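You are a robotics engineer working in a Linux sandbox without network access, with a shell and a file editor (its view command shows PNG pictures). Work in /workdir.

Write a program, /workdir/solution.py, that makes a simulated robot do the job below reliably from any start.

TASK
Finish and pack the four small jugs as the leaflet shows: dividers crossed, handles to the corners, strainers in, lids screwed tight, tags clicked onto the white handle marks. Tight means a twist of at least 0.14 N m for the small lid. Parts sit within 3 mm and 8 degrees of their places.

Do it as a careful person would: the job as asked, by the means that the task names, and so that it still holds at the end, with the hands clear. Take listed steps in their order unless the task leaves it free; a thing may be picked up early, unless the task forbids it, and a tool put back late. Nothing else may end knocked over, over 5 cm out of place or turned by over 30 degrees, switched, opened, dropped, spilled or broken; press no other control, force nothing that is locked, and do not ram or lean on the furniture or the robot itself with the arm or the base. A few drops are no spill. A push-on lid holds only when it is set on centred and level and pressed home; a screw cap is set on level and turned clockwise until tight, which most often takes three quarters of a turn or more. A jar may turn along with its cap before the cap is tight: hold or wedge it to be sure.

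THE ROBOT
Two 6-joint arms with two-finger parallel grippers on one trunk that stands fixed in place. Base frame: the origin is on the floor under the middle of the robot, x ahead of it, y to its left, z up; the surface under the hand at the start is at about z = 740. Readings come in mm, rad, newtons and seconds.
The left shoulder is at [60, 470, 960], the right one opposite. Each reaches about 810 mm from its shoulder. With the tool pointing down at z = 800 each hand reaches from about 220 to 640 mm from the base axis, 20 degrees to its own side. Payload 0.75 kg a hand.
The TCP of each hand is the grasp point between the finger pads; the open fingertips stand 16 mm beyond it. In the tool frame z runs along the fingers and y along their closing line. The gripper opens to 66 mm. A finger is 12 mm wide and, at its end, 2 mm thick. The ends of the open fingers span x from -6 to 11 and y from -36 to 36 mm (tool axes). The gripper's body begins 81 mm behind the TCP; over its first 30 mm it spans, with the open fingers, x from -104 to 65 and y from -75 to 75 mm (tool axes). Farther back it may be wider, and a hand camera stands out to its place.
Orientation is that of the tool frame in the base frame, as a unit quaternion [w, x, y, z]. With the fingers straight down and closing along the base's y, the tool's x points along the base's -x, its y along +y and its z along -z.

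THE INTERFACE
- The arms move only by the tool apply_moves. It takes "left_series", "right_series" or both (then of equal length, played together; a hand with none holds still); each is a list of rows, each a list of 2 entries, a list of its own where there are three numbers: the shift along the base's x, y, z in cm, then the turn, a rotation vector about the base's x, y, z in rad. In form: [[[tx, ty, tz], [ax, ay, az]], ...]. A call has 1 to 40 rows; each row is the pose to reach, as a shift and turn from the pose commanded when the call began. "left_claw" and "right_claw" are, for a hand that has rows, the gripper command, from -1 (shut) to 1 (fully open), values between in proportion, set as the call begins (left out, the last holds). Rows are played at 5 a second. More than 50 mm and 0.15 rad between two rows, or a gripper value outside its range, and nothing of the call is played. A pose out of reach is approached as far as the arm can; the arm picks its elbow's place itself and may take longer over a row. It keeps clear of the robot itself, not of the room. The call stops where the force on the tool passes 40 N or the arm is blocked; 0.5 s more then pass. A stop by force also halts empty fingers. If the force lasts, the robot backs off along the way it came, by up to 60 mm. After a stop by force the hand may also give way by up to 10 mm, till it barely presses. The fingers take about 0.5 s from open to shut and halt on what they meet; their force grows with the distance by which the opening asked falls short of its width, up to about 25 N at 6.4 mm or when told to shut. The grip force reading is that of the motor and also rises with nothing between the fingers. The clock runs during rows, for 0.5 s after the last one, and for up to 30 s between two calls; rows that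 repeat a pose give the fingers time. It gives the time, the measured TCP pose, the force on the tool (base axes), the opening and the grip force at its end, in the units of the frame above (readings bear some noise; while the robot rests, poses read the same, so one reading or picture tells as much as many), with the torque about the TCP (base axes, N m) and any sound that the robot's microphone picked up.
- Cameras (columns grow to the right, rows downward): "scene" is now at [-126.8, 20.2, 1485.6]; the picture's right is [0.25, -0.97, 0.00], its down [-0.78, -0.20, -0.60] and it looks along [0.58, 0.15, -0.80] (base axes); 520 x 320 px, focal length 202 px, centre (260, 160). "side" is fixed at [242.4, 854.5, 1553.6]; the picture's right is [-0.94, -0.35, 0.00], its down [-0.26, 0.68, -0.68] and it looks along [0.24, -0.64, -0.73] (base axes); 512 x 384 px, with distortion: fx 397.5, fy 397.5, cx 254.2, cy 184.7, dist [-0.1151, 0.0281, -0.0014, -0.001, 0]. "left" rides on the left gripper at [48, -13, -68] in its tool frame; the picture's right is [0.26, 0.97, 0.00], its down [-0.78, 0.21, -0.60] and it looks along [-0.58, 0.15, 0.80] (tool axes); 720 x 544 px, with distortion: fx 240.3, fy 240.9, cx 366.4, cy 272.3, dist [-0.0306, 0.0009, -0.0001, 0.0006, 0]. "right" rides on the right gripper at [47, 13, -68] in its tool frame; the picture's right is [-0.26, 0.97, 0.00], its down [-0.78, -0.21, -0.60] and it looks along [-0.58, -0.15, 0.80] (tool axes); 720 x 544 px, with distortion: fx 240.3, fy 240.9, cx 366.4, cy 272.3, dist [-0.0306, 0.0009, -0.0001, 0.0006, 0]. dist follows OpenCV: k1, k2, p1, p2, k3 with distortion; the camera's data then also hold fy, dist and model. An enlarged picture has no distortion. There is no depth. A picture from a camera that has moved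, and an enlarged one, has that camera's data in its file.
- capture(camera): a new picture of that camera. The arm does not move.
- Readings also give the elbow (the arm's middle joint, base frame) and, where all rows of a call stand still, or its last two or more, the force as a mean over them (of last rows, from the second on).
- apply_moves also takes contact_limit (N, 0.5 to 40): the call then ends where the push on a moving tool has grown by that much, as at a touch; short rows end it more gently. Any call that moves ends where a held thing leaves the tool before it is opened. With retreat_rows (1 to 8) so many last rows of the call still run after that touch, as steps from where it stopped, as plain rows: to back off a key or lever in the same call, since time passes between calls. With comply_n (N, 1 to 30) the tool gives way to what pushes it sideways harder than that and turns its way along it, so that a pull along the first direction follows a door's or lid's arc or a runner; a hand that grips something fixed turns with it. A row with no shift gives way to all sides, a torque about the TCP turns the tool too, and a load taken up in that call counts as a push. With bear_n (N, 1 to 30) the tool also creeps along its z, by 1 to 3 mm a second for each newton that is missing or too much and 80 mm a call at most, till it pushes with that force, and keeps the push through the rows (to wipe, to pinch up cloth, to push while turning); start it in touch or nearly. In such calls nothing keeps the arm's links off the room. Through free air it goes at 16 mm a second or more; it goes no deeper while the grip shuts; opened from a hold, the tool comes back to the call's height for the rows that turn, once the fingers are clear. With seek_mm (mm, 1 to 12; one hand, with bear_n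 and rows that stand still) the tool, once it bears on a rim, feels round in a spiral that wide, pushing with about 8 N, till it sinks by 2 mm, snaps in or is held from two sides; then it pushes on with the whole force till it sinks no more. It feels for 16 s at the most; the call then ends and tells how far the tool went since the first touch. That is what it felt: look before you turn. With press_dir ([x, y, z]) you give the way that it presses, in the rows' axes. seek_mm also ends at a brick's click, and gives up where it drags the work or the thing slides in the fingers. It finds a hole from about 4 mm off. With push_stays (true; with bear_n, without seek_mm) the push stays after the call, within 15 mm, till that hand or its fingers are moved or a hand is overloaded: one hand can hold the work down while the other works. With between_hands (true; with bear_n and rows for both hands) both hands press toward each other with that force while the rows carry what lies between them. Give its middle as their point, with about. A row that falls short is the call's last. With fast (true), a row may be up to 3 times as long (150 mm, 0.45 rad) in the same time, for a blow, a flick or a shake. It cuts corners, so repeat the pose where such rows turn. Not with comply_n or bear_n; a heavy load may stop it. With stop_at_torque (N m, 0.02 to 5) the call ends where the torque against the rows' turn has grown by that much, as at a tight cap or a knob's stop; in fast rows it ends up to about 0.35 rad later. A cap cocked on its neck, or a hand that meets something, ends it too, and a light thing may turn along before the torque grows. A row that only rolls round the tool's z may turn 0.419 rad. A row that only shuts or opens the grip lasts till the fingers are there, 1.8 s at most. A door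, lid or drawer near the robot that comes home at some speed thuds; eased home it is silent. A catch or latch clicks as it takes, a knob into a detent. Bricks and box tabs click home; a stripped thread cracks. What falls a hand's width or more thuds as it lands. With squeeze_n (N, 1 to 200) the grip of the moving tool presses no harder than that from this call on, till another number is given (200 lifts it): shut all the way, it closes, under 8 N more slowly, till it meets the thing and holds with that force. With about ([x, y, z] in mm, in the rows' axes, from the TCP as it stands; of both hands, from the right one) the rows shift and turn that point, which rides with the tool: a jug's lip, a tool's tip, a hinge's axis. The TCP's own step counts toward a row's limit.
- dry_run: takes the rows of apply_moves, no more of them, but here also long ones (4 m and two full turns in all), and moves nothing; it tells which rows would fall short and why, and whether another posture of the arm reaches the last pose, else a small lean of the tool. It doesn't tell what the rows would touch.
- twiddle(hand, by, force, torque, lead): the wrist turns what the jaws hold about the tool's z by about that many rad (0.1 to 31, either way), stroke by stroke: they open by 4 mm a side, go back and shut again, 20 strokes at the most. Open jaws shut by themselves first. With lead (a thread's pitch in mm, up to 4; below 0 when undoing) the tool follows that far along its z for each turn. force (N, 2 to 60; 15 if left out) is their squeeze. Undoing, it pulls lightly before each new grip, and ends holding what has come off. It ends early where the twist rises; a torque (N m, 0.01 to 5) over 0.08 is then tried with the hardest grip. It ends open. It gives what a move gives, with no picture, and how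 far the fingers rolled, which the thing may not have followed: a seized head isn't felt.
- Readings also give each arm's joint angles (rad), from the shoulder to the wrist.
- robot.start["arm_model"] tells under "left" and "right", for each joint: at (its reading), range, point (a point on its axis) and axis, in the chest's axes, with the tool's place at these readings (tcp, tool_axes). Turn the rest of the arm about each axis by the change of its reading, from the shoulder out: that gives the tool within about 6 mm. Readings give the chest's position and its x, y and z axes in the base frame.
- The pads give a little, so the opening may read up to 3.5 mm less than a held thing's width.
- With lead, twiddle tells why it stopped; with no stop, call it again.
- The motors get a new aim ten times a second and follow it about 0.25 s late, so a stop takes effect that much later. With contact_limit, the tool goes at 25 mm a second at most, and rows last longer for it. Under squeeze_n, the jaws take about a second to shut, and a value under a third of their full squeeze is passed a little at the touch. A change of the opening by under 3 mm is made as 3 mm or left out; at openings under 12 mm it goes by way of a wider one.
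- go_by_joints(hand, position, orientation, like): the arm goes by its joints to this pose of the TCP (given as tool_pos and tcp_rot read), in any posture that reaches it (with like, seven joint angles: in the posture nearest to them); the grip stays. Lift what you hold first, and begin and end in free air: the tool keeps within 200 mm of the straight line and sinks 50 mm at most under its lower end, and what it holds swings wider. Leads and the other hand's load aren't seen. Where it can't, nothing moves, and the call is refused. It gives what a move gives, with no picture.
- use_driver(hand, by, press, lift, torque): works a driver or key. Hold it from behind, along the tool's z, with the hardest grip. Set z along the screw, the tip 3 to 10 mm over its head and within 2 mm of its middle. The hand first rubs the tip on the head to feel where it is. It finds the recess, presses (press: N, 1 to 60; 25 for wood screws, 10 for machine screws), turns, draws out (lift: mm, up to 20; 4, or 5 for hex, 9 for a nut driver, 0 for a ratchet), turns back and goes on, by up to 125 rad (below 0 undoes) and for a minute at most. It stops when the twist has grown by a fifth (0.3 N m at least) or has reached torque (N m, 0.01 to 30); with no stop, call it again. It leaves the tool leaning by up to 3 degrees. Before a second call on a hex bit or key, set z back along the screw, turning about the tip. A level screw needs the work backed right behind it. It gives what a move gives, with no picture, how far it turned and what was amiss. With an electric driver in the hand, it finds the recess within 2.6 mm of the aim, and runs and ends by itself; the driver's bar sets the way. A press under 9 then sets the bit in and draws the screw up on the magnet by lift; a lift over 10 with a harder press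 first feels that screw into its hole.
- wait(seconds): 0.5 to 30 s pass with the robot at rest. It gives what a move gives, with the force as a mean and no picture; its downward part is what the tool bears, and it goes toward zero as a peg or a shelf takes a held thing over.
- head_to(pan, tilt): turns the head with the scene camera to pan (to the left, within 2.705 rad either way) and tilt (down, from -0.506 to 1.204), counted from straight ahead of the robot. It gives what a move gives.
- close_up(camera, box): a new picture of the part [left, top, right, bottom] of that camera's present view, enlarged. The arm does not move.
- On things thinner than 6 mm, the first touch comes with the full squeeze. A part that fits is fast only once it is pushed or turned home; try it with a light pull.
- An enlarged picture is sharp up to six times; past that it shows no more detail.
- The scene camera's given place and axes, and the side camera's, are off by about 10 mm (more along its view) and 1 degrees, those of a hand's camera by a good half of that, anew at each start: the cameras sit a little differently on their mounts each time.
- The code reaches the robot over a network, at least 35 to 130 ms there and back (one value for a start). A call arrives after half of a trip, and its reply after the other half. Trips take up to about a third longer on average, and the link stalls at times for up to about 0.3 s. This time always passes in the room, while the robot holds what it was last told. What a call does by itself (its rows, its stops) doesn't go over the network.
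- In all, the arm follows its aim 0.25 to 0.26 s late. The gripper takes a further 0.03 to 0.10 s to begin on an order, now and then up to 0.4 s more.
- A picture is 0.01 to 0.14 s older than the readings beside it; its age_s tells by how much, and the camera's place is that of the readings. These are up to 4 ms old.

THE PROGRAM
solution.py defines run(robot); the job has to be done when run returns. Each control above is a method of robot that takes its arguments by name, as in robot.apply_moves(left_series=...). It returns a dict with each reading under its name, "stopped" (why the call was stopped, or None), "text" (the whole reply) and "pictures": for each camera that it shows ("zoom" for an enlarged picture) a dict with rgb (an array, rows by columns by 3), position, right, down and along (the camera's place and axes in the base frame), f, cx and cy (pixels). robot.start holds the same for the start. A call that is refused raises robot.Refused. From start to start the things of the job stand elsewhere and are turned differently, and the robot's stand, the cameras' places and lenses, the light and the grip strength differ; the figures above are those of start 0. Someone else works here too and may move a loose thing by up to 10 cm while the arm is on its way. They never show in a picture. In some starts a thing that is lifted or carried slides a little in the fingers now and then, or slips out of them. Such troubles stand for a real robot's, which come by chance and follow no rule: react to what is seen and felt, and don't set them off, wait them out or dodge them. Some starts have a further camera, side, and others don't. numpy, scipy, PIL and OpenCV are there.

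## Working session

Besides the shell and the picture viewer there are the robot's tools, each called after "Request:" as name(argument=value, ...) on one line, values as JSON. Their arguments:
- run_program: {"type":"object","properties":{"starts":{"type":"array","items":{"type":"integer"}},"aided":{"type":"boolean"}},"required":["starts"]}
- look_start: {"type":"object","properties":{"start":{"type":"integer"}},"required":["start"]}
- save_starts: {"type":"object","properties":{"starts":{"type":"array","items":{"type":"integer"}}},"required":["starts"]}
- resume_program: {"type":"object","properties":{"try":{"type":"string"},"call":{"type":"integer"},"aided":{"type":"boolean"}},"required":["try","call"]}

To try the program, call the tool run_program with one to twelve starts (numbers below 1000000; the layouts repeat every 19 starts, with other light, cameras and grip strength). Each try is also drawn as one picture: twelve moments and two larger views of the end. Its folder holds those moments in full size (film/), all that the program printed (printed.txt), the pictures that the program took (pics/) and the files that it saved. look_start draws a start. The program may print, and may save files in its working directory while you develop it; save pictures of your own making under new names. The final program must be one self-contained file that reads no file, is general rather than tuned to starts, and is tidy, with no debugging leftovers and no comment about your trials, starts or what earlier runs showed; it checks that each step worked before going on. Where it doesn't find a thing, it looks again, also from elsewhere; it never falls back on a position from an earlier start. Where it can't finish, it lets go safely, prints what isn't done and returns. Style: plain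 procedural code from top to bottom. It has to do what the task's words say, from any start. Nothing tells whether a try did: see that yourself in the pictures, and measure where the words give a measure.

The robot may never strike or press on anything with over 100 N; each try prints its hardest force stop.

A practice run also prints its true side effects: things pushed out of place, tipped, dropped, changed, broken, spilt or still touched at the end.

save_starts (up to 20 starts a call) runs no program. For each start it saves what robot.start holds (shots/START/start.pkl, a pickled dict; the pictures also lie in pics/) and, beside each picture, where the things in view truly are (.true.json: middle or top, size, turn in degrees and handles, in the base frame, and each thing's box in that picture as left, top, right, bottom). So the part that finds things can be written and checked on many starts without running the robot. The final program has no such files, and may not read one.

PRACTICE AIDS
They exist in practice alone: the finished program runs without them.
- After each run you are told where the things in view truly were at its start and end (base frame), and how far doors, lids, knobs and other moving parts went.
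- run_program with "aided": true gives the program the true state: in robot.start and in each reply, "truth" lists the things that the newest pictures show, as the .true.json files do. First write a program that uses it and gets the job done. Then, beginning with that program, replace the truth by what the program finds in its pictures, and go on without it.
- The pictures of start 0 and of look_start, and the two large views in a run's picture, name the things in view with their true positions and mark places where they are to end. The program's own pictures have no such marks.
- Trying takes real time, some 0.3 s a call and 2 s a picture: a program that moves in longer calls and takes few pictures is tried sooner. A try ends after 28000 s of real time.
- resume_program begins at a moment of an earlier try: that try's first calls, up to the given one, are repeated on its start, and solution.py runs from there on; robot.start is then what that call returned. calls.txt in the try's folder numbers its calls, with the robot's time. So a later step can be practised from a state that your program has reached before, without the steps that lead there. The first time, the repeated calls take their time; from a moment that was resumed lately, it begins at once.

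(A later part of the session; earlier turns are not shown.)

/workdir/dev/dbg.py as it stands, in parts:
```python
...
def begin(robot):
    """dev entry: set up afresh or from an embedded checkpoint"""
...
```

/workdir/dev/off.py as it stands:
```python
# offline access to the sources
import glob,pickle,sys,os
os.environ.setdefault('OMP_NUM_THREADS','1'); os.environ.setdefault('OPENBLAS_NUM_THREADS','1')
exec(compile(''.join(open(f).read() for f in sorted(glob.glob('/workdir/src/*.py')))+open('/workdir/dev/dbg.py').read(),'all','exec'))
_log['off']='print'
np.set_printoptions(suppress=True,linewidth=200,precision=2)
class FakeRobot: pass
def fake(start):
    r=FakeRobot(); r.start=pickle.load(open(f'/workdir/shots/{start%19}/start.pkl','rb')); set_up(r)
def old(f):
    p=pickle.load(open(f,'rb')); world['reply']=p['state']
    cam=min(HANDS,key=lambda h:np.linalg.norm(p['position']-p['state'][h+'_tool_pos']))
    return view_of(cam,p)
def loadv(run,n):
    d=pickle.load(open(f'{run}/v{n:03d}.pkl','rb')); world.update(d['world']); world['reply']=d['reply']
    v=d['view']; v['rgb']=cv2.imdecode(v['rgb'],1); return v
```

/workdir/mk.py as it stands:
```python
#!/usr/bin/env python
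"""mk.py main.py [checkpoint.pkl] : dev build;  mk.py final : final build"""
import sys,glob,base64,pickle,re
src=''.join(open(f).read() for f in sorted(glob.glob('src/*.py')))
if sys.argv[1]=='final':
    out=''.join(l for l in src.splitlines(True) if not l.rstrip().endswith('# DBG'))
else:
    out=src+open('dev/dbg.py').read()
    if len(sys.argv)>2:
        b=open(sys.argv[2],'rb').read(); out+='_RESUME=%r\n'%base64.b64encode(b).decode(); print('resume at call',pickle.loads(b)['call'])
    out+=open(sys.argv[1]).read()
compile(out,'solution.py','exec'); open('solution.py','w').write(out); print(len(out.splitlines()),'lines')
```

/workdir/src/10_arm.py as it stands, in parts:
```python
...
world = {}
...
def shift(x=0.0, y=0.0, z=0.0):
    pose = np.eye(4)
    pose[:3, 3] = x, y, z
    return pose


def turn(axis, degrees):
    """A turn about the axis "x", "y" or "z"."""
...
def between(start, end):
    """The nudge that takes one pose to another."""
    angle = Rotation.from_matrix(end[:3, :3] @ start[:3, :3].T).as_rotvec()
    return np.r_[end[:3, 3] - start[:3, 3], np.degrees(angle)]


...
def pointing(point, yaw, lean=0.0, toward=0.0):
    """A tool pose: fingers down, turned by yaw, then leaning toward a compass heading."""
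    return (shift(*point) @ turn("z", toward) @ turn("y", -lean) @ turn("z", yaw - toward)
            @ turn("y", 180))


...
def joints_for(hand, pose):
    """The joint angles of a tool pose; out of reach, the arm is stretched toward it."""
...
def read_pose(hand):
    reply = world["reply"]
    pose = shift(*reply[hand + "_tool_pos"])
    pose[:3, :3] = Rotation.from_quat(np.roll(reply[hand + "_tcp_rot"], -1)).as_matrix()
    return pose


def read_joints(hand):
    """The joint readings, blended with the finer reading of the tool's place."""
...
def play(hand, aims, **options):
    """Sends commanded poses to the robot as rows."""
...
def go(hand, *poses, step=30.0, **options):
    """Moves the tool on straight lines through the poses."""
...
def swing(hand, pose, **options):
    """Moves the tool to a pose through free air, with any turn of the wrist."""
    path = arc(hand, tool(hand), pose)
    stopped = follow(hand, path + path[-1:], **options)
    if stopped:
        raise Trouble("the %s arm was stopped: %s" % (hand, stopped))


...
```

View /tmp/m_jug.png

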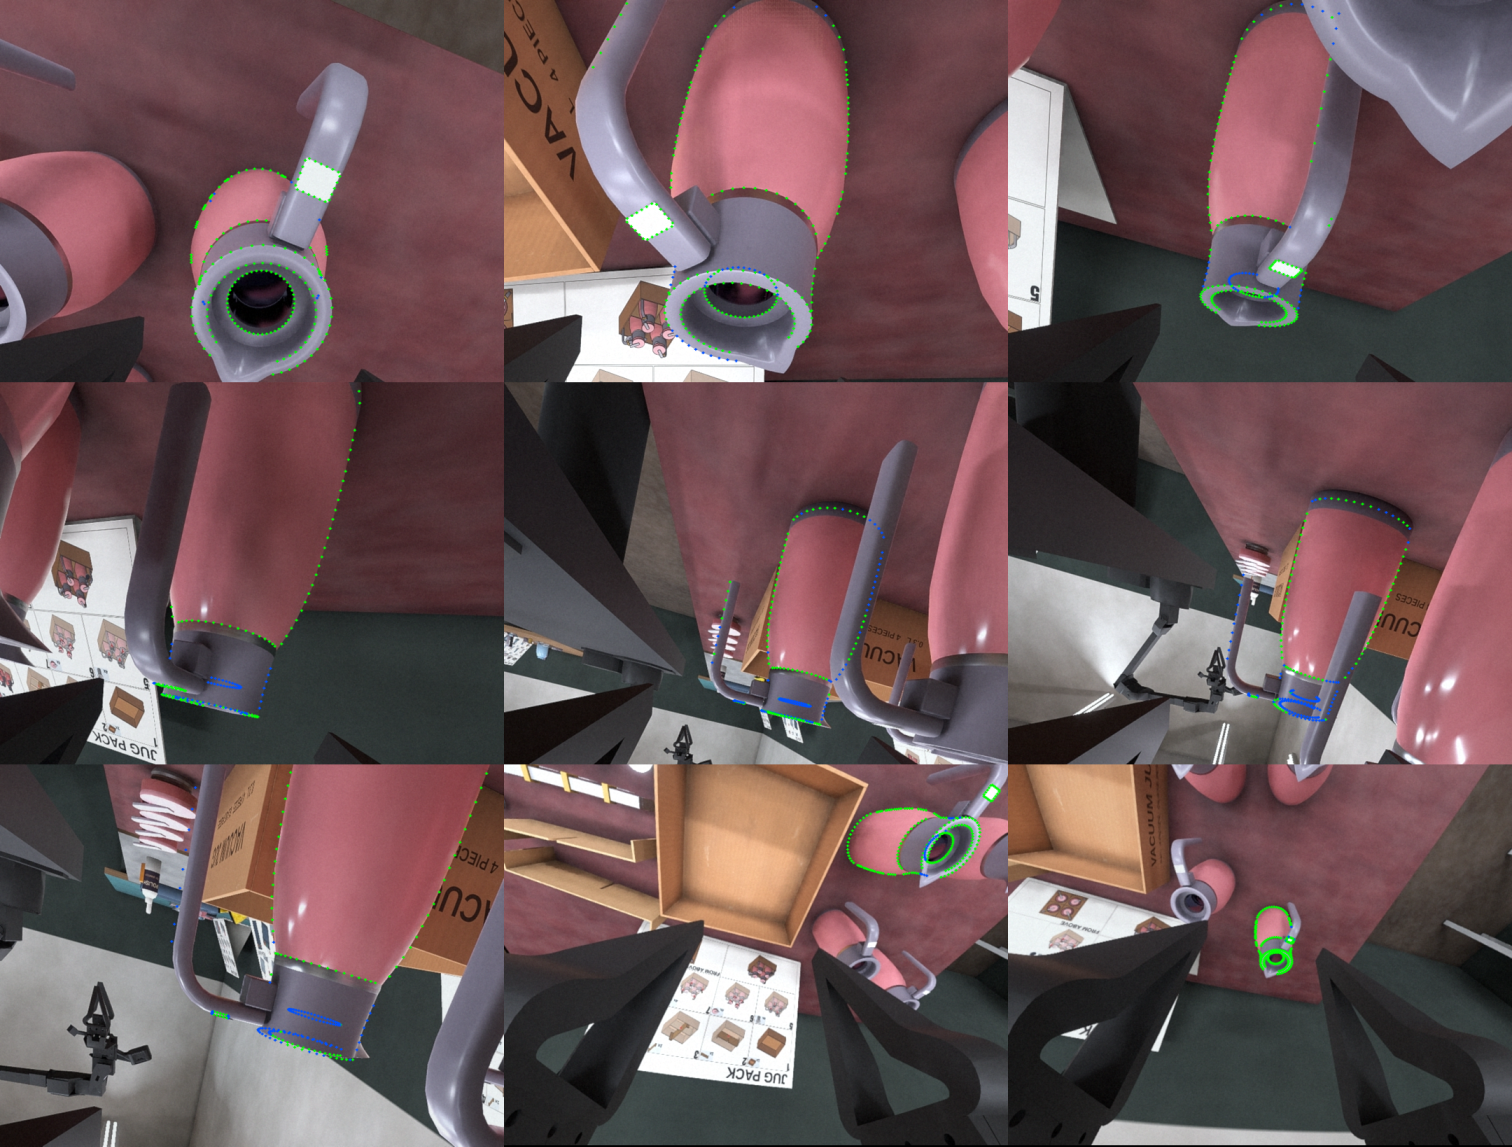

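```bash
cd /workdir
cat > dev/e4.py <<'E'
def run(robot):
    begin(robot); h='left'
    R=[]
    def rec(k): R.append((k,joints_for(h,world[h]['aim']),read_joints(h),world[h]['aim'],read_pose(h)))
    swing(h,pointing((500,200,990),-30)); go(h,pointing((500,200,950),-30)); rec('first')
    for i in range(10): play(h,[world[h]['aim']]); rec('zero1')
    for i in range(5): play(h,[world[h]['aim']]*8); rec('zero8')
    for i in range(3): world['reply']=world['robot'].wait(seconds=1); rec('wait')
    for i in range(12): play(h,[shift(z=-2)@world[h]['aim']]); rec('down')
    for i in range(12): play(h,[shift(-.15,-.25,0)@world[h]['aim']]); rec('side')
    for i in range(8): play(h,[shift(-.15,-.25,0)@world[h]['aim']],contact_limit=30); rec('sidecl')
    for i in range(12): play(h,[world[h]['aim']@turn('y',.2)]*3); rec('pitch')
    _pickle.dump(R,open('R.pkl','wb'))
E
python mk.py dev/e4.py runs/008_start0/cp_cal.pkl
```

```text
resume at call 32
869 lines
```

Request:
resume_program(try="008_start0", call=32)

```text
start 0: the program ran to its end; ended at 129 s after 64 calls; force stops 0; side effects: none; picture: runs/011_start0/film.png
truly, at the start (base frame, mm): display carton middle [489.0, 194.0, 790.0], turned -90.0 degrees; card divider middle [535.0, -90.0, 785.0], turned -90.0 degrees; card divider middle [618.0, -72.0, 785.0], turned -99.0 degrees; small jug middle [383.0, 412.0, 826.0], turned -2.0 degrees; tea strainer middle [404.0, 26.0, 767.0], turned -86.0 degrees; small jug middle [353.0, 533.0, 826.0], turned -5.0 degrees; tea strainer middle [407.0, -57.0, 767.0], turned -103.0 degrees; small jug middle [566.0, 418.0, 826.0], turned 19.0 degrees; tea strainer middle [412.0, -131.0, 767.0], turned -92.0 degrees; small jug middle [632.0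, 583.0, 826.0], turned -9.0 degrees; tea strainer middle [515.0, -258.0, 767.0], turned -88.0 degrees; small lid middle [311.0, 36.0, 756.0], turned 38.0 degrees; clip tag middle [460.0, -14.0, 780.0], turned -90.0 degrees; small lid middle [311.0, -52.0, 756.0], turned 32.0 degrees; clip tag middle [460.0, -68.0, 780.0], turned -90.0 degrees; small lid middle [312.0, -141.0, 756.0], turned 43.0 degrees
truly, at the end (base frame, mm): display carton middle [489.0, 194.0, 790.0], turned -90.0 degrees; card divider middle [535.0, -90.0, 785.0], turned -90.0 degrees; card divider middle [618.0, -72.0, 785.0], turned -99.0 degrees; small jug middle [383.0, 412.0, 826.0], turned -2.0 degrees; tea strainer middle [404.0, 26.0, 767.0], turned -86.0 degrees; small jug middle [353.0, 533.0, 826.0], turned -5.0 degrees; tea strainer middle [407.0, -57.0, 767.0], turned -103.0 degrees; small jug middle [566.0, 418.0, 826.0], turned 19.0 degrees; tea strainer middle [412.0, -131.0, 767.0], turned -92.0 degrees; small jug middle [632.0, 583.0, 826.0], turned -9.0 degrees; tea strainer middle [515.0, -258.0, 767.0], turned -88.0 degrees; small lid middle [311.0, 36.0, 756.0], turned 38.0 degrees; clip tag middle [460.0, -14.0, 780.0], turned -90.0 degrees; small lid middle [311.0, -52.0, 756.0], turned 32.0 degrees; clip tag middle [460.0, -68.0, 780.0], turned -90.0 degrees; small lid middle [312.0, -141.0, 756.0], turned 43.0 degrees
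```

```bash
cd /workdir && timeout 60 python - <<'E'
exec(open('/workdir/dev/off.py').read())
for k,c,q,A,P in pickle.load(open(sorted(glob.glob('runs/*/R.pkl'))[-1],'rb')): print(k,np.degrees(q-c),between(A,P)[:3])
E
```

```text
first [ 0.39 -0.33  0.31 -1.04  0.02  0.53] [-1.24  0.51  1.56]
zero1 [ 0.39 -0.32  0.31 -1.04  0.01  0.53] [-1.24  0.51  1.36]
zero1 [ 0.4  -0.32  0.32 -1.03  0.01  0.53] [-1.24  0.61  1.26]
zero1 [ 0.4  -0.33  0.39 -1.03 -0.03  0.53] [-1.24  0.61  1.06]
zero1 [ 0.41 -0.32  0.41 -1.03 -0.03  0.54] [-1.34  0.81  0.76]
zero1 [ 0.41 -0.3   0.42 -1.04 -0.01  0.54] [-1.34  0.81  0.56]
zero1 [ 0.42 -0.29  0.42 -1.04 -0.01  0.54] [-1.34  0.91  0.46]
zero1 [ 0.42 -0.29  0.43 -1.04 -0.01  0.54] [-1.34  0.91  0.36]
zero1 [ 0.42 -0.28  0.42 -1.04 -0.02  0.54] [-1.24  0.91  0.36]
zero1 [ 0.42 -0.28  0.43 -1.04 -0.02  0.54] [-1.34  0.91  0.26]
zero1 [ 0.42 -0.3   0.5  -1.04 -0.05  0.54] [-1.34  0.91  0.16]
zero8 [ 0.43 -0.28  0.51 -1.05 -0.03  0.55] [-1.34  1.01 -0.14]
zero8 [ 0.43 -0.24  0.53 -1.05 -0.09  0.55] [-1.54  1.11 -0.34]
zero8 [ 0.42 -0.23  0.56 -0.79 -0.07  0.53] [-1.44  1.91 -0.74]
zero8 [ 0.41 -0.24  0.64 -0.79 -0.11  0.53] [-1.54  1.91 -1.04]
zero8 [ 0.41 -0.22  0.65 -0.8  -0.09  0.53] [-1.54  1.91 -1.24]
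wait [ 0.43 -0.2   0.63 -0.8  -0.1   0.54] [-1.24  1.91 -1.34]
wait [ 0.43 -0.2   0.64 -0.8  -0.1   0.54] [-1.24  2.01 -1.44]
wait [ 0.43 -0.21  0.68 -0.8  -0.12  0.54] [-1.34  2.01 -1.54]
down [ 0.42 -0.25  0.37 -0.78  0.04  0.53] [-0.74  1.61  0.36]
down [ 0.41 -0.31  0.72 -0.8  -0.09  0.52] [-1.64  2.01 -0.84]
down [ 0.4  -0.35  0.43 -0.77 -0.05  0.51] [-0.74  1.41  1.06]
down [ 0.41 -0.39  0.47 -0.79 -0.2   0.51] [-0.54  1.31  1.16]
down [ 0.41 -0.45  0.39 -0.78 -0.17  0.5 ] [-0.24  1.21  2.06]
down [ 0.41 -0.42  0.3  -0.78 -0.17  0.45] [-0.14  1.11  2.26]
down [ 0.4  -0.39  0.15 -0.78 -0.02  0.44] [-0.04  0.91  2.66]
down [ 0.42 -0.37  0.26 -0.79  0.04  0.44] [-0.44  1.41  2.06]
down [ 0.4  -0.31  0.   -0.78  0.05  0.43] [0.46 0.71 2.86]
down [ 0.41 -0.19 -0.12 -0.78  0.09  0.42] [0.66 0.71 2.26]
down [ 0.42 -0.22  0.41 -0.79 -0.17  0.43] [-0.34  1.41 -0.04]
down [ 0.38 -0.28  0.18 -0.78  0.07  0.4 ] [-0.24  1.21  1.76]
side [ 0.42 -0.27  0.19 -0.78  0.07  0.44] [-0.09  1.56  1.56]
side [ 0.46 -0.25  0.31 -0.73 -0.05  0.47] [0.06 2.01 0.76]
side [ 0.49 -0.28  0.38 -0.73 -0.07  0.5 ] [0.11 2.26 0.66]
side [ 0.51 -0.27  0.39 -0.73 -0.08  0.53] [0.16 2.51 0.46]
side [ 0.54 -0.27  0.43 -0.74 -0.14  0.57] [0.21 2.76 0.26]
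side [ 0.54 -0.26  0.43 -0.72 -0.11  0.58] [0.16 2.71 0.26]
side [ 0.57 -0.24  0.44 -0.72 -0.11  0.61] [0.21 2.96 0.06]
side [ 0.6  -0.26  0.48 -0.72 -0.12  0.65] [ 0.26  3.21 -0.04]
side [ 0.64 -0.24  0.49 -0.72 -0.13  0.68] [ 0.41  3.56 -0.24]
side [ 0.57 -0.22  0.51 -0.71 -0.13  0.72] [-0.04  3.21 -0.64]
side [ 0.55 -0.22  0.52 -0.72 -0.14  0.66] [-0.19  2.96 -0.74]
side [ 0.53 -0.22  0.52 -0.73 -0.1   0.63] [-0.34  2.81 -0.64]
sidecl [ 0.51 -0.21  0.52 -0.73 -0.11  0.61] [-0.39  2.66 -0.74]
sidecl [ 0.54 -0.23  0.59 -0.73 -0.14  0.64] [-0.34  2.91 -0.94]
sidecl [ 0.57 -0.23  0.59 -0.73 -0.14  0.67] [-0.19  3.16 -0.94]
sidecl [ 0.59 -0.16  0.49 -0.73 -0.1   0.74] [-0.04  3.31 -0.94]
sidecl [ 0.62 -0.15  0.5  -0.73 -0.1   0.77] [ 0.11  3.56 -1.04]
sidecl [ 0.6  -0.15  0.52 -0.74 -0.1   0.67] [-0.24  3.41 -1.14]
sidecl [ 0.58 -0.18  0.59 -0.74 -0.17  0.68] [-0.19  3.26 -1.24]
sidecl [ 0.61 -0.17  0.59 -0.74 -0.17  0.72] [-0.04  3.51 -1.34]
pitch [ 0.6  -0.23  0.58 -0.71 -0.04  0.63] [-0.44  3.71 -0.74]
pitch [ 0.6  -0.24  0.48 -0.7  -0.15  0.63] [ 0.46  3.21 -0.34]
pitch [ 0.6  -0.08  0.23 -0.73  0.05  0.63] [ 0.66  3.01 -0.44]
pitch [ 0.58 -0.15  0.22 -0.7   0.26  0.55] [0.16 3.31 0.16]
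pitch [ 0.56 -0.31  0.49 -0.7  -0.03  0.54] [-0.24  3.21  0.46]
pitch [ 0.57 -0.34  0.62 -0.7  -0.03  0.5 ] [-0.64  3.41  0.06]
pitch [ 0.56 -0.5   0.89 -0.7  -0.36  0.5 ] [-0.54  3.31  0.06]
pitch [ 0.57 -0.38  0.83 -0.7  -0.39  0.47] [-0.34  3.31 -0.84]
pitch [ 0.56 -0.23  0.68 -0.71 -0.26  0.61] [-0.24  3.01 -1.34]
pitch [ 0.55 -0.27  0.75 -0.68 -0.15  0.53] [-0.84  3.51 -1.34]
pitch [ 0.54 -0.38  0.93 -0.67 -0.43  0.53] [-0.74  3.41 -1.24]
pitch [ 0.55 -0.41  1.02 -0.71 -0.27  0.54] [-1.34  3.71 -1.44]
```

```bash
cd /workdir && ls -la . src dev runs && wc -l src/* dev/*.py
```

```text
.:
total 96
drwxr-xr-x  8 agent agent  4096 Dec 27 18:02 .
drwxr-xr-x 22 root  root   4096 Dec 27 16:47 ..
drwxr-xr-x  2 agent agent  4096 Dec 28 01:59 dev
-rw-r--r--  1 agent agent   658 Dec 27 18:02 mk.py
-rw-r--r--  1 agent agent   466 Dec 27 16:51 mont.py
drwxr-xr-x  2 agent agent  4096 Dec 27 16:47 pics
drwxr-xr-x 19 agent agent  4096 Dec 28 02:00 runs
drwxr-xr-x 21 agent agent  4096 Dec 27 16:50 shots
-rw-r--r--  1 agent agent 48604 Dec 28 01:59 solution.py
drwxr-xr-x  2 agent agent  4096 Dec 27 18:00 src
drwxr-xr-x  3 agent agent  4096 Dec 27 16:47 start0
-rw-r--r--  1 agent agent   444 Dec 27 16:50 tr.py

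dev:
total 96
drwxr-xr-x 2 agent agent 4096 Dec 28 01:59 .
drwxr-xr-x 8 agent agent 4096 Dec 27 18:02 ..
-rw-r--r-- 1 agent agent  613 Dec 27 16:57 a1.py
-rw-r--r-- 1 agent agent 2845 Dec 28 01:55 dbg.py
-rw-r--r-- 1 agent agent 6836 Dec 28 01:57 dims.py
-rw-r--r-- 1 agent agent 1124 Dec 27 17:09 e1.py
-rw-r--r-- 1 agent agent  883 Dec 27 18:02 e2.py
-rw-r--r-- 1 agent agent 2349 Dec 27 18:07 e3.py
-rw-r--r-- 1 agent agent  832 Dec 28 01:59 e4.py
-rw-r--r-- 1 agent agent 2044 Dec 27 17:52 fing.py
-rw-r--r-- 1 agent agent  692 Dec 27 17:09 fr.py
-rw-r--r-- 1 agent agent  567 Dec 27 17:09 fr2.py
-rw-r--r-- 1 agent agent 3516 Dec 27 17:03 kin.py
-rw-r--r-- 1 agent agent 2586 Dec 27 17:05 kin2.py
-rw-r--r-- 1 agent agent 3260 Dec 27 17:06 lib0.py
-rw-r--r-- 1 agent agent  879 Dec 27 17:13 off.py
-rw-r--r-- 1 agent agent 1351 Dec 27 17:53 sel.py
-rw-r--r-- 1 agent agent 1567 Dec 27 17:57 sel2.py
-rw-r--r-- 1 agent agent 4455 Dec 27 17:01 sfm.py
-rw-r--r-- 1 agent agent 2967 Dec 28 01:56 shape.py
-rw-r--r-- 1 agent agent 1117 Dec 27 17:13 t1.py
-rw-r--r-- 1 agent agent  866 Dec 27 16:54 u.py

runs:
total 76
drwxr-xr-x 19 agent agent 4096 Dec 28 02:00 .
drwxr-xr-x  8 agent agent 4096 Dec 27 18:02 ..
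drwxr-xr-x  4 agent agent 4096 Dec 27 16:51 002_start0
drwxr-xr-x  4 agent agent 4096 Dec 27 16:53 003_start0
drwxr-xr-x  4 agent agent 4096 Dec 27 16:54 004_start0
drwxr-xr-x  4 agent agent 4096 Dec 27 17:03 005_start3
drwxr-xr-x  4 agent agent 4096 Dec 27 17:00 005_start6
drwxr-xr-x  4 agent agent 4096 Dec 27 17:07 005_start8
drwxr-xr-x  4 agent agent 4096 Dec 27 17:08 006_start10
drwxr-xr-x  4 agent agent 4096 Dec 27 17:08 006_start5
drwxr-xr-x  4 agent agent 4096 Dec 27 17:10 007_start10
drwxr-xr-x  4 agent agent 4096 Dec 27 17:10 007_start11
drwxr-xr-x  4 agent agent 4096 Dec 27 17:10 007_start12
drwxr-xr-x  4 agent agent 4096 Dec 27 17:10 007_start13
drwxr-xr-x  4 agent agent 4096 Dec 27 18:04 008_start0
drwxr-xr-x  4 agent agent 4096 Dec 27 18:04 008_start6
drwxr-xr-x  4 agent agent 4096 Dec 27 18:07 009_start0
drwxr-xr-x  4 agent agent 4096 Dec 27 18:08 010_start0
drwxr-xr-x  3 agent agent 4096 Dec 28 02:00 011_start0

src:
total 52
drwxr-xr-x 2 agent agent  4096 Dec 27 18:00 .
drwxr-xr-x 8 agent agent  4096 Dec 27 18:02 ..
-rw-r--r-- 1 agent agent 12860 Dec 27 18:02 10_arm.py
-rw-r--r-- 1 agent agent  7607 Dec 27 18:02 20_camera.py
-rw-r--r-- 1 agent agent 11199 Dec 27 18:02 30_edges.py
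-rw-r--r-- 1 agent agent  1636 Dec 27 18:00 40_shapes.py
-rw-r--r-- 1 agent agent  2850 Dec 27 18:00 50_calibrate.py
  338 src/10_arm.py
  149 src/20_camera.py
  222 src/30_edges.py
   37 src/40_shapes.py
   52 src/50_calibrate.py
   11 dev/a1.py
   57 dev/dbg.py
   71 dev/dims.py
   19 dev/e1.py
   12 dev/e2.py
   33 dev/e3.py
   13 dev/e4.py
   34 dev/fing.py
   12 dev/fr.py
    9 dev/fr2.py
   54 dev/kin.py
   39 dev/kin2.py
   64 dev/lib0.py
   16 dev/off.py
   19 dev/sel.py
   25 dev/sel2.py
   72 dev/sfm.py
   41 dev/shape.py
   14 dev/t1.py
   21 dev/u.py
 1434 total
```

```bash
cd /workdir && cat src/00*.py src/10_arm.py
```

```text
"""Packs four small jugs into their display carton as the leaflet shows.

Lengths are in mm, poses are 4 x 4 matrices in the base frame, and angles are in
degrees except for joint angles, which are in rad.
"""
import itertools

import cv2
import numpy as np
from scipy.spatial import ConvexHull
from scipy.spatial.transform import Rotation

TABLE = 740.0
HANDS = ("left", "right")
UP = np.array([0.0, 0.0, 1.0])

# Everything that is known at present: the robot, its last reply, the arms and the things.
world = {}


class Trouble(Exception):
    """A step did not work."""


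# ---------------------------------------------------------------- poses

def shift(x=0.0, y=0.0, z=0.0):
    pose = np.eye(4)
    pose[:3, 3] = x, y, z
    return pose


def turn(axis, degrees):
    """A turn about the axis "x", "y" or "z"."""
    i, j = {"x": (1, 2), "y": (2, 0), "z": (0, 1)}[axis]
    c, s = np.cos(np.radians(degrees)), np.sin(np.radians(degrees))
    pose = np.eye(4)
    pose[i, i], pose[i, j], pose[j, i], pose[j, j] = c, -s, s, c
    return pose


def twist(six):
    """The pose of a shift (mm) and a rotation vector (degrees)."""
    pose = shift(*six[:3])
    pose[:3, :3] = cv2.Rodrigues(np.radians(np.asarray(six[3:], float)))[0]
    return pose


def untwist(pose):
    return np.r_[pose[:3, 3], np.degrees(Rotation.from_matrix(pose[:3, :3]).as_rotvec())]


def inverse(pose):
    back = np.eye(4)
    back[:3, :3] = pose[:3, :3].T
    back[:3, 3] = -pose[:3, :3].T @ pose[:3, 3]
    return back


def carry(pose, points):
    return np.asarray(points, float) @ pose[:3, :3].T + pose[:3, 3]


def nudged(pose, six):
    """The pose shifted and turned about its own origin, along the base's axes."""
    out = pose.copy()
    out[:3, :3] = twist(six)[:3, :3] @ pose[:3, :3]
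    out[:3, 3] += six[:3]
    return out


def between(start, end):
    """The nudge that takes one pose to another."""
    angle = Rotation.from_matrix(end[:3, :3] @ start[:3, :3].T).as_rotvec()
    return np.r_[end[:3, 3] - start[:3, 3], np.degrees(angle)]


def standing(x, y, z, yaw):
    return shift(x, y, z) @ turn("z", yaw)


def yaw_of(pose):
    return np.degrees(np.arctan2(pose[1, 0], pose[0, 0]))


def tilt_of(pose):
    return np.degrees(np.arccos(min(1.0, abs(pose[2, 2]))))


def wrapped(degrees, period=360.0):
    return (degrees + period / 2) % period - period / 2


def unit(vectors):
    return vectors / np.maximum(np.linalg.norm(vectors, axis=-1, keepdims=True), 1e-9)


def pointing(point, yaw, lean=0.0, toward=0.0):
    """A tool pose: fingers down, turned by yaw, then leaning toward a compass heading."""
    return (shift(*point) @ turn("z", toward) @ turn("y", -lean) @ turn("z", yaw - toward)
            @ turn("y", 180))


# ---------------------------------------------------------------- kinematics

UPPER_ARM = np.array([59.6, 0.0, 300.0])
FOREARM, HAND_LENGTH = 300.0, 199.7
JOINT_SIGNS = {"left": np.array([-1, 1, 1, -1, 1, -1]), "right": np.ones(6)}
CAMERA_SEAT = {"left": (47.55, -12.55, -67.5), "right": (47.55, 12.55, -67.5)}
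JOINT_LOW = np.radians([-170, -100, 27, -170, 12, -170])
JOINT_HIGH = np.radians([170, 67, 170, 170, 122, 170])


def chain(hand, joints):
    """A point on each joint's axis, the axes, and the tool's pose."""
    links = (None, None, UPPER_ARM, (0, 0, FOREARM), None, None)
    frame = shift(*world[hand]["shoulder"])
    points, axes = [], []
    for axis, link, angle in zip("zyyzyz", links, np.degrees(joints)):
        if link is not None:
            frame = frame @ shift(*link)
        frame = frame @ turn(axis, angle)
        points.append(frame[:3, 3])
        axes.append(frame[:3, "xyz".index(axis)])
    return np.array(points), np.array(axes), frame @ shift(z=HAND_LENGTH)


def jacobian(hand, joints, point):
    """Shift of a point that rides on the tool, and the tool's turn (rad), for each joint."""
    points, axes, _ = chain(hand, joints)
    return np.r_[np.cross(axes, point - points).T, axes.T]


def joints_for(hand, pose):
    """The joint angles of a tool pose; out of reach, the arm is stretched toward it."""
    wrist = pose[:3, 3] - HAND_LENGTH * pose[:3, 2] - world[hand]["shoulder"]
    upper, crank = np.linalg.norm(UPPER_ARM), np.arctan2(UPPER_ARM[0], UPPER_ARM[2])
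    cosine = (wrist @ wrist - upper ** 2 - FOREARM ** 2) / (2 * upper * FOREARM)
    bend = np.arccos(np.clip(cosine, -1, 1))
    heading = np.arctan2(wrist[1], wrist[0])
    lift = (np.arctan2(np.hypot(*wrist[:2]), wrist[2])
            - np.arctan2(FOREARM * np.sin(bend), upper + FOREARM * np.cos(bend)))
    rest = (turn("z", np.degrees(heading)) @ turn("y", np.degrees(lift + bend))).T @ pose
    return np.array([heading, lift - crank, bend + crank, np.arctan2(rest[1, 2], rest[0, 2]),
                     np.arccos(np.clip(rest[2, 2], -1, 1)), np.arctan2(rest[2, 1], -rest[2, 0])])


def leeway(hand, pose):
    """How far (degrees) the tightest joint is from its limit; below zero, out of reach."""
    joints = joints_for(hand, pose)
    return np.degrees(min((joints - JOINT_LOW).min(), (JOINT_HIGH - joints).min()))


def bearing(hand, point):
    away = np.asarray(point[:2]) - world[hand]["shoulder"][:2]
    return np.degrees(np.arctan2(away[1], away[0]))


def read_pose(hand):
    reply = world["reply"]
    pose = shift(*reply[hand + "_tool_pos"])
    pose[:3, :3] = Rotation.from_quat(np.roll(reply[hand + "_tcp_rot"], -1)).as_matrix()
    return pose


def read_joints(hand):
    """The joint readings, blended with the finer reading of the tool's place."""
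    joints = np.array(world["reply"][hand + "_joint angles"])[[0, 1, 3, 4, 5, 6]] * JOINT_SIGNS[hand]
    pose = chain(hand, joints)[2]
    miss = between(pose, read_pose(hand))
    weight = np.array([4, 4, 4, 800, 800, 800])
    slope = jacobian(hand, joints, pose[:3, 3]) * weight[:, None]
    pull = slope.T @ (np.r_[miss[:3], np.radians(miss[3:])] * weight)
    return joints + np.linalg.solve(slope.T @ slope + 1e6 * np.eye(6), pull)


def joints_now(hand):
    return read_joints(hand) + world[hand]["zero"]


def tool(hand):
    """Where the tool truly is."""
    return chain(hand, joints_now(hand))[2]


def gap(hand):
    return world["reply"][hand + "_finger_gap"]


def set_up(robot):
    world.clear()
    world.update(robot=robot, reply=robot.start, things=[])
    for hand in HANDS:
        shoulder = np.add(robot.start["arm_model"][hand]["point"][1], robot.start["chest position"])
        arm = world[hand] = {"shoulder": np.round(shoulder), "zero": np.zeros(6), "bias": np.zeros(6),
                             "way": np.zeros(6), "held": None, "aim": read_pose(hand)}
        camera = given_pose(robot.start["pictures"][hand])
        arm["mount"] = inverse(tool(hand)) @ camera
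        arm["mount"][:3, 3] = CAMERA_SEAT[hand]
        arm["given mount"], arm["lens"] = arm["mount"], lens_of(robot.start["pictures"][hand])
        arm["given offset"] = shift(*(carry(tool(hand), CAMERA_SEAT[hand]) - camera[:3, 3]))


# ---------------------------------------------------------------- motion

def lag(hand, joints, way):
    """How far weight and friction leave each joint off its command, moving that way."""
    points, axes, pose = chain(hand, joints)
    out = np.cross(axes[1], UP)
    masses = 0.56 * points[2] + 0.27 * points[2] + 0.57 * points[3] + 0.6 * carry(pose, (-15, 0, -90))
    load = 9.81e-3 * (masses - 2.0 * points[1]) @ out
    middle = np.array([0, 0.18 * load, 0.3, 0, 0.1, 0])
    half = np.array([0.1, 0.05 + 0.11 * abs(load), 0.45, 0.15, 0.25, 0.08])
    return np.radians(middle - half * way) + world[hand]["bias"]


def play(hand, aims, **options):
    """Sends commanded poses to the robot as rows."""
    arm = world[hand]
    rows = []
    for aim in aims:
        step = between(arm["aim"], aim)
        rows.append([list(step[:3] / 10), list(np.radians(step[3:]))])
    if "claw" in options:
        options[hand + "_claw"] = options.pop("claw")
    world["reply"] = world["robot"].apply_moves(**{hand + "_series": rows}, **options)
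    arm["aim"] = aims[-1]
    trace("play", hand, len(rows), options)  # DBG
    if world["reply"]["stopped"]:
        arm["aim"] = read_pose(hand)
        arm["way"] = np.zeros(6)
    return world["reply"]["stopped"]


def drive(hand, aims, **options):
    """Plays commanded poses in calls of allowed rows; gives the reason if it was stopped."""
    last, rows = world[hand]["aim"], []
    for aim in aims:
        step = between(last, aim)
        count = int(max(np.linalg.norm(step[:3]) / 48, np.linalg.norm(step[3:]) / 8.3)) + 1
        rows += [nudged(last, step * k / count) for k in range(1, count + 1)]
        last = aim
    while rows:
        turned = [np.linalg.norm(between(world[hand]["aim"], row)[3:]) > 160 for row in rows[:40]]
        count = turned.index(True) if any(turned) else len(turned)
        stopped = play(hand, rows[:count], **options)
        if stopped:
            return stopped
        rows = rows[count:]
    return None


def follow(hand, path, learn=True, **options):
    """Takes the joints along a path, with commands that make up for weight and friction."""
    arm = world[hand]
    start = last = joints_now(hand)
    aims = []
    for joints in path:
        moved = np.abs(joints - last) > np.radians(0.03)
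        arm["way"] = np.where(moved, np.sign(joints - last), arm["way"])
        last = np.where(moved, joints, last)
        aims.append(chain(hand, joints - arm["zero"] - lag(hand, joints, arm["way"]))[2])
    stopped = drive(hand, aims, **options)
    if learn and not stopped:
        sure = np.abs(path[-1] - start) > np.radians(0.5)
        arm["bias"] += 0.3 * sure * np.clip(joints_now(hand) - path[-1], -0.02, 0.02)
    return stopped


def line(hand, start, end, step):
    """Joint angles along the straight way between two tool poses."""
    way = between(start, end)
    count = int(max(np.linalg.norm(way[:3]) / step, np.linalg.norm(way[3:]) / min(7, step / 2))) + 1
    path = [joints_for(hand, nudged(start, way * k / count)) for k in range(1, count + 1)]
    if np.min(np.array(path)[:, 2]) < np.radians(18):
        raise Trouble("a place is out of the %s hand's reach" % hand)
    return path


def arc(hand, start, end):
    """Joint angles between two tool poses: the wrist goes straight, its own joints evenly."""
    first, last = joints_for(hand, start), joints_for(hand, end)
    wrists = [carry(pose, (0, 0, -HAND_LENGTH)) for pose in (start, end)]
    count = int(max(np.linalg.norm(wrists[1] - wrists[0]) / 32,
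                    np.degrees(np.abs(last - first)[3:]).sum() / 7)) + 1
    path = []
    for share in np.linspace(0, 1, count + 1)[1:]:
        joints = joints_for(hand, pointing(wrists[0] + share * (wrists[1] - wrists[0]) - HAND_LENGTH * UP, 0))
        pitch = first[[1, 2, 4]].sum() + share * (last - first)[[1, 2, 4]].sum()
        joints[3:] = (first + share * (last - first))[3:]
        joints[4] = pitch - joints[1] - joints[2]
        path.append(joints)
    return path


def go(hand, *poses, step=30.0, **options):
    """Moves the tool on straight lines through the poses."""
    path, last = [], tool(hand)
    for pose in poses:
        path += line(hand, last, pose, step)
        last = pose
    stopped = follow(hand, path + path[-1:], **options)
    if stopped:
        raise Trouble("the %s arm was stopped: %s" % (hand, stopped))


def swing(hand, pose, **options):
    """Moves the tool to a pose through free air, with any turn of the wrist."""
    path = arc(hand, tool(hand), pose)
    stopped = follow(hand, path + path[-1:], **options)
    if stopped:
        raise Trouble("the %s arm was stopped: %s" % (hand, stopped))


def settle(hand, pose, within=0.8, point=(0, 0, 0), tries=8):
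    """Corrects the arm till a point of the tool is sideways within so many mm of where the pose has it."""
    arm = world[hand]
    goal = joints_for(hand, pose)
    for _ in range(tries):
        miss = carry(pose, point) - carry(tool(hand), point)
        trace("settle", hand, miss, between(tool(hand), pose)[3:])  # DBG
        if (np.hypot(*miss[:2]) < within and abs(miss[2]) < 2.5 * within
                and np.linalg.norm(between(tool(hand), pose)[3:]) < within):
            return True
        joints = joints_now(hand)
        change = np.where(np.abs(goal - joints) > np.radians(0.05), goal - joints, 0)
        way = np.where(change != 0, np.sign(change), arm["way"])
        slack = lag(hand, joints, arm["way"]) - lag(hand, joints, way)
        arm["way"] = way
        aim = chain(hand, joints_for(hand, arm["aim"]) + 0.85 * (change + slack))[2]
        drive(hand, [aim, aim])
    return False


def grip(hand, opening, **options):
    """Sets the fingers to an opening (mm) while the arm holds still."""
    play(hand, [world[hand]["aim"]] * 4, claw=np.clip(opening / 33 - 1, -1, 1), **options)
    return gap(hand)cat: 'src/00*.py': No such file or directory
```

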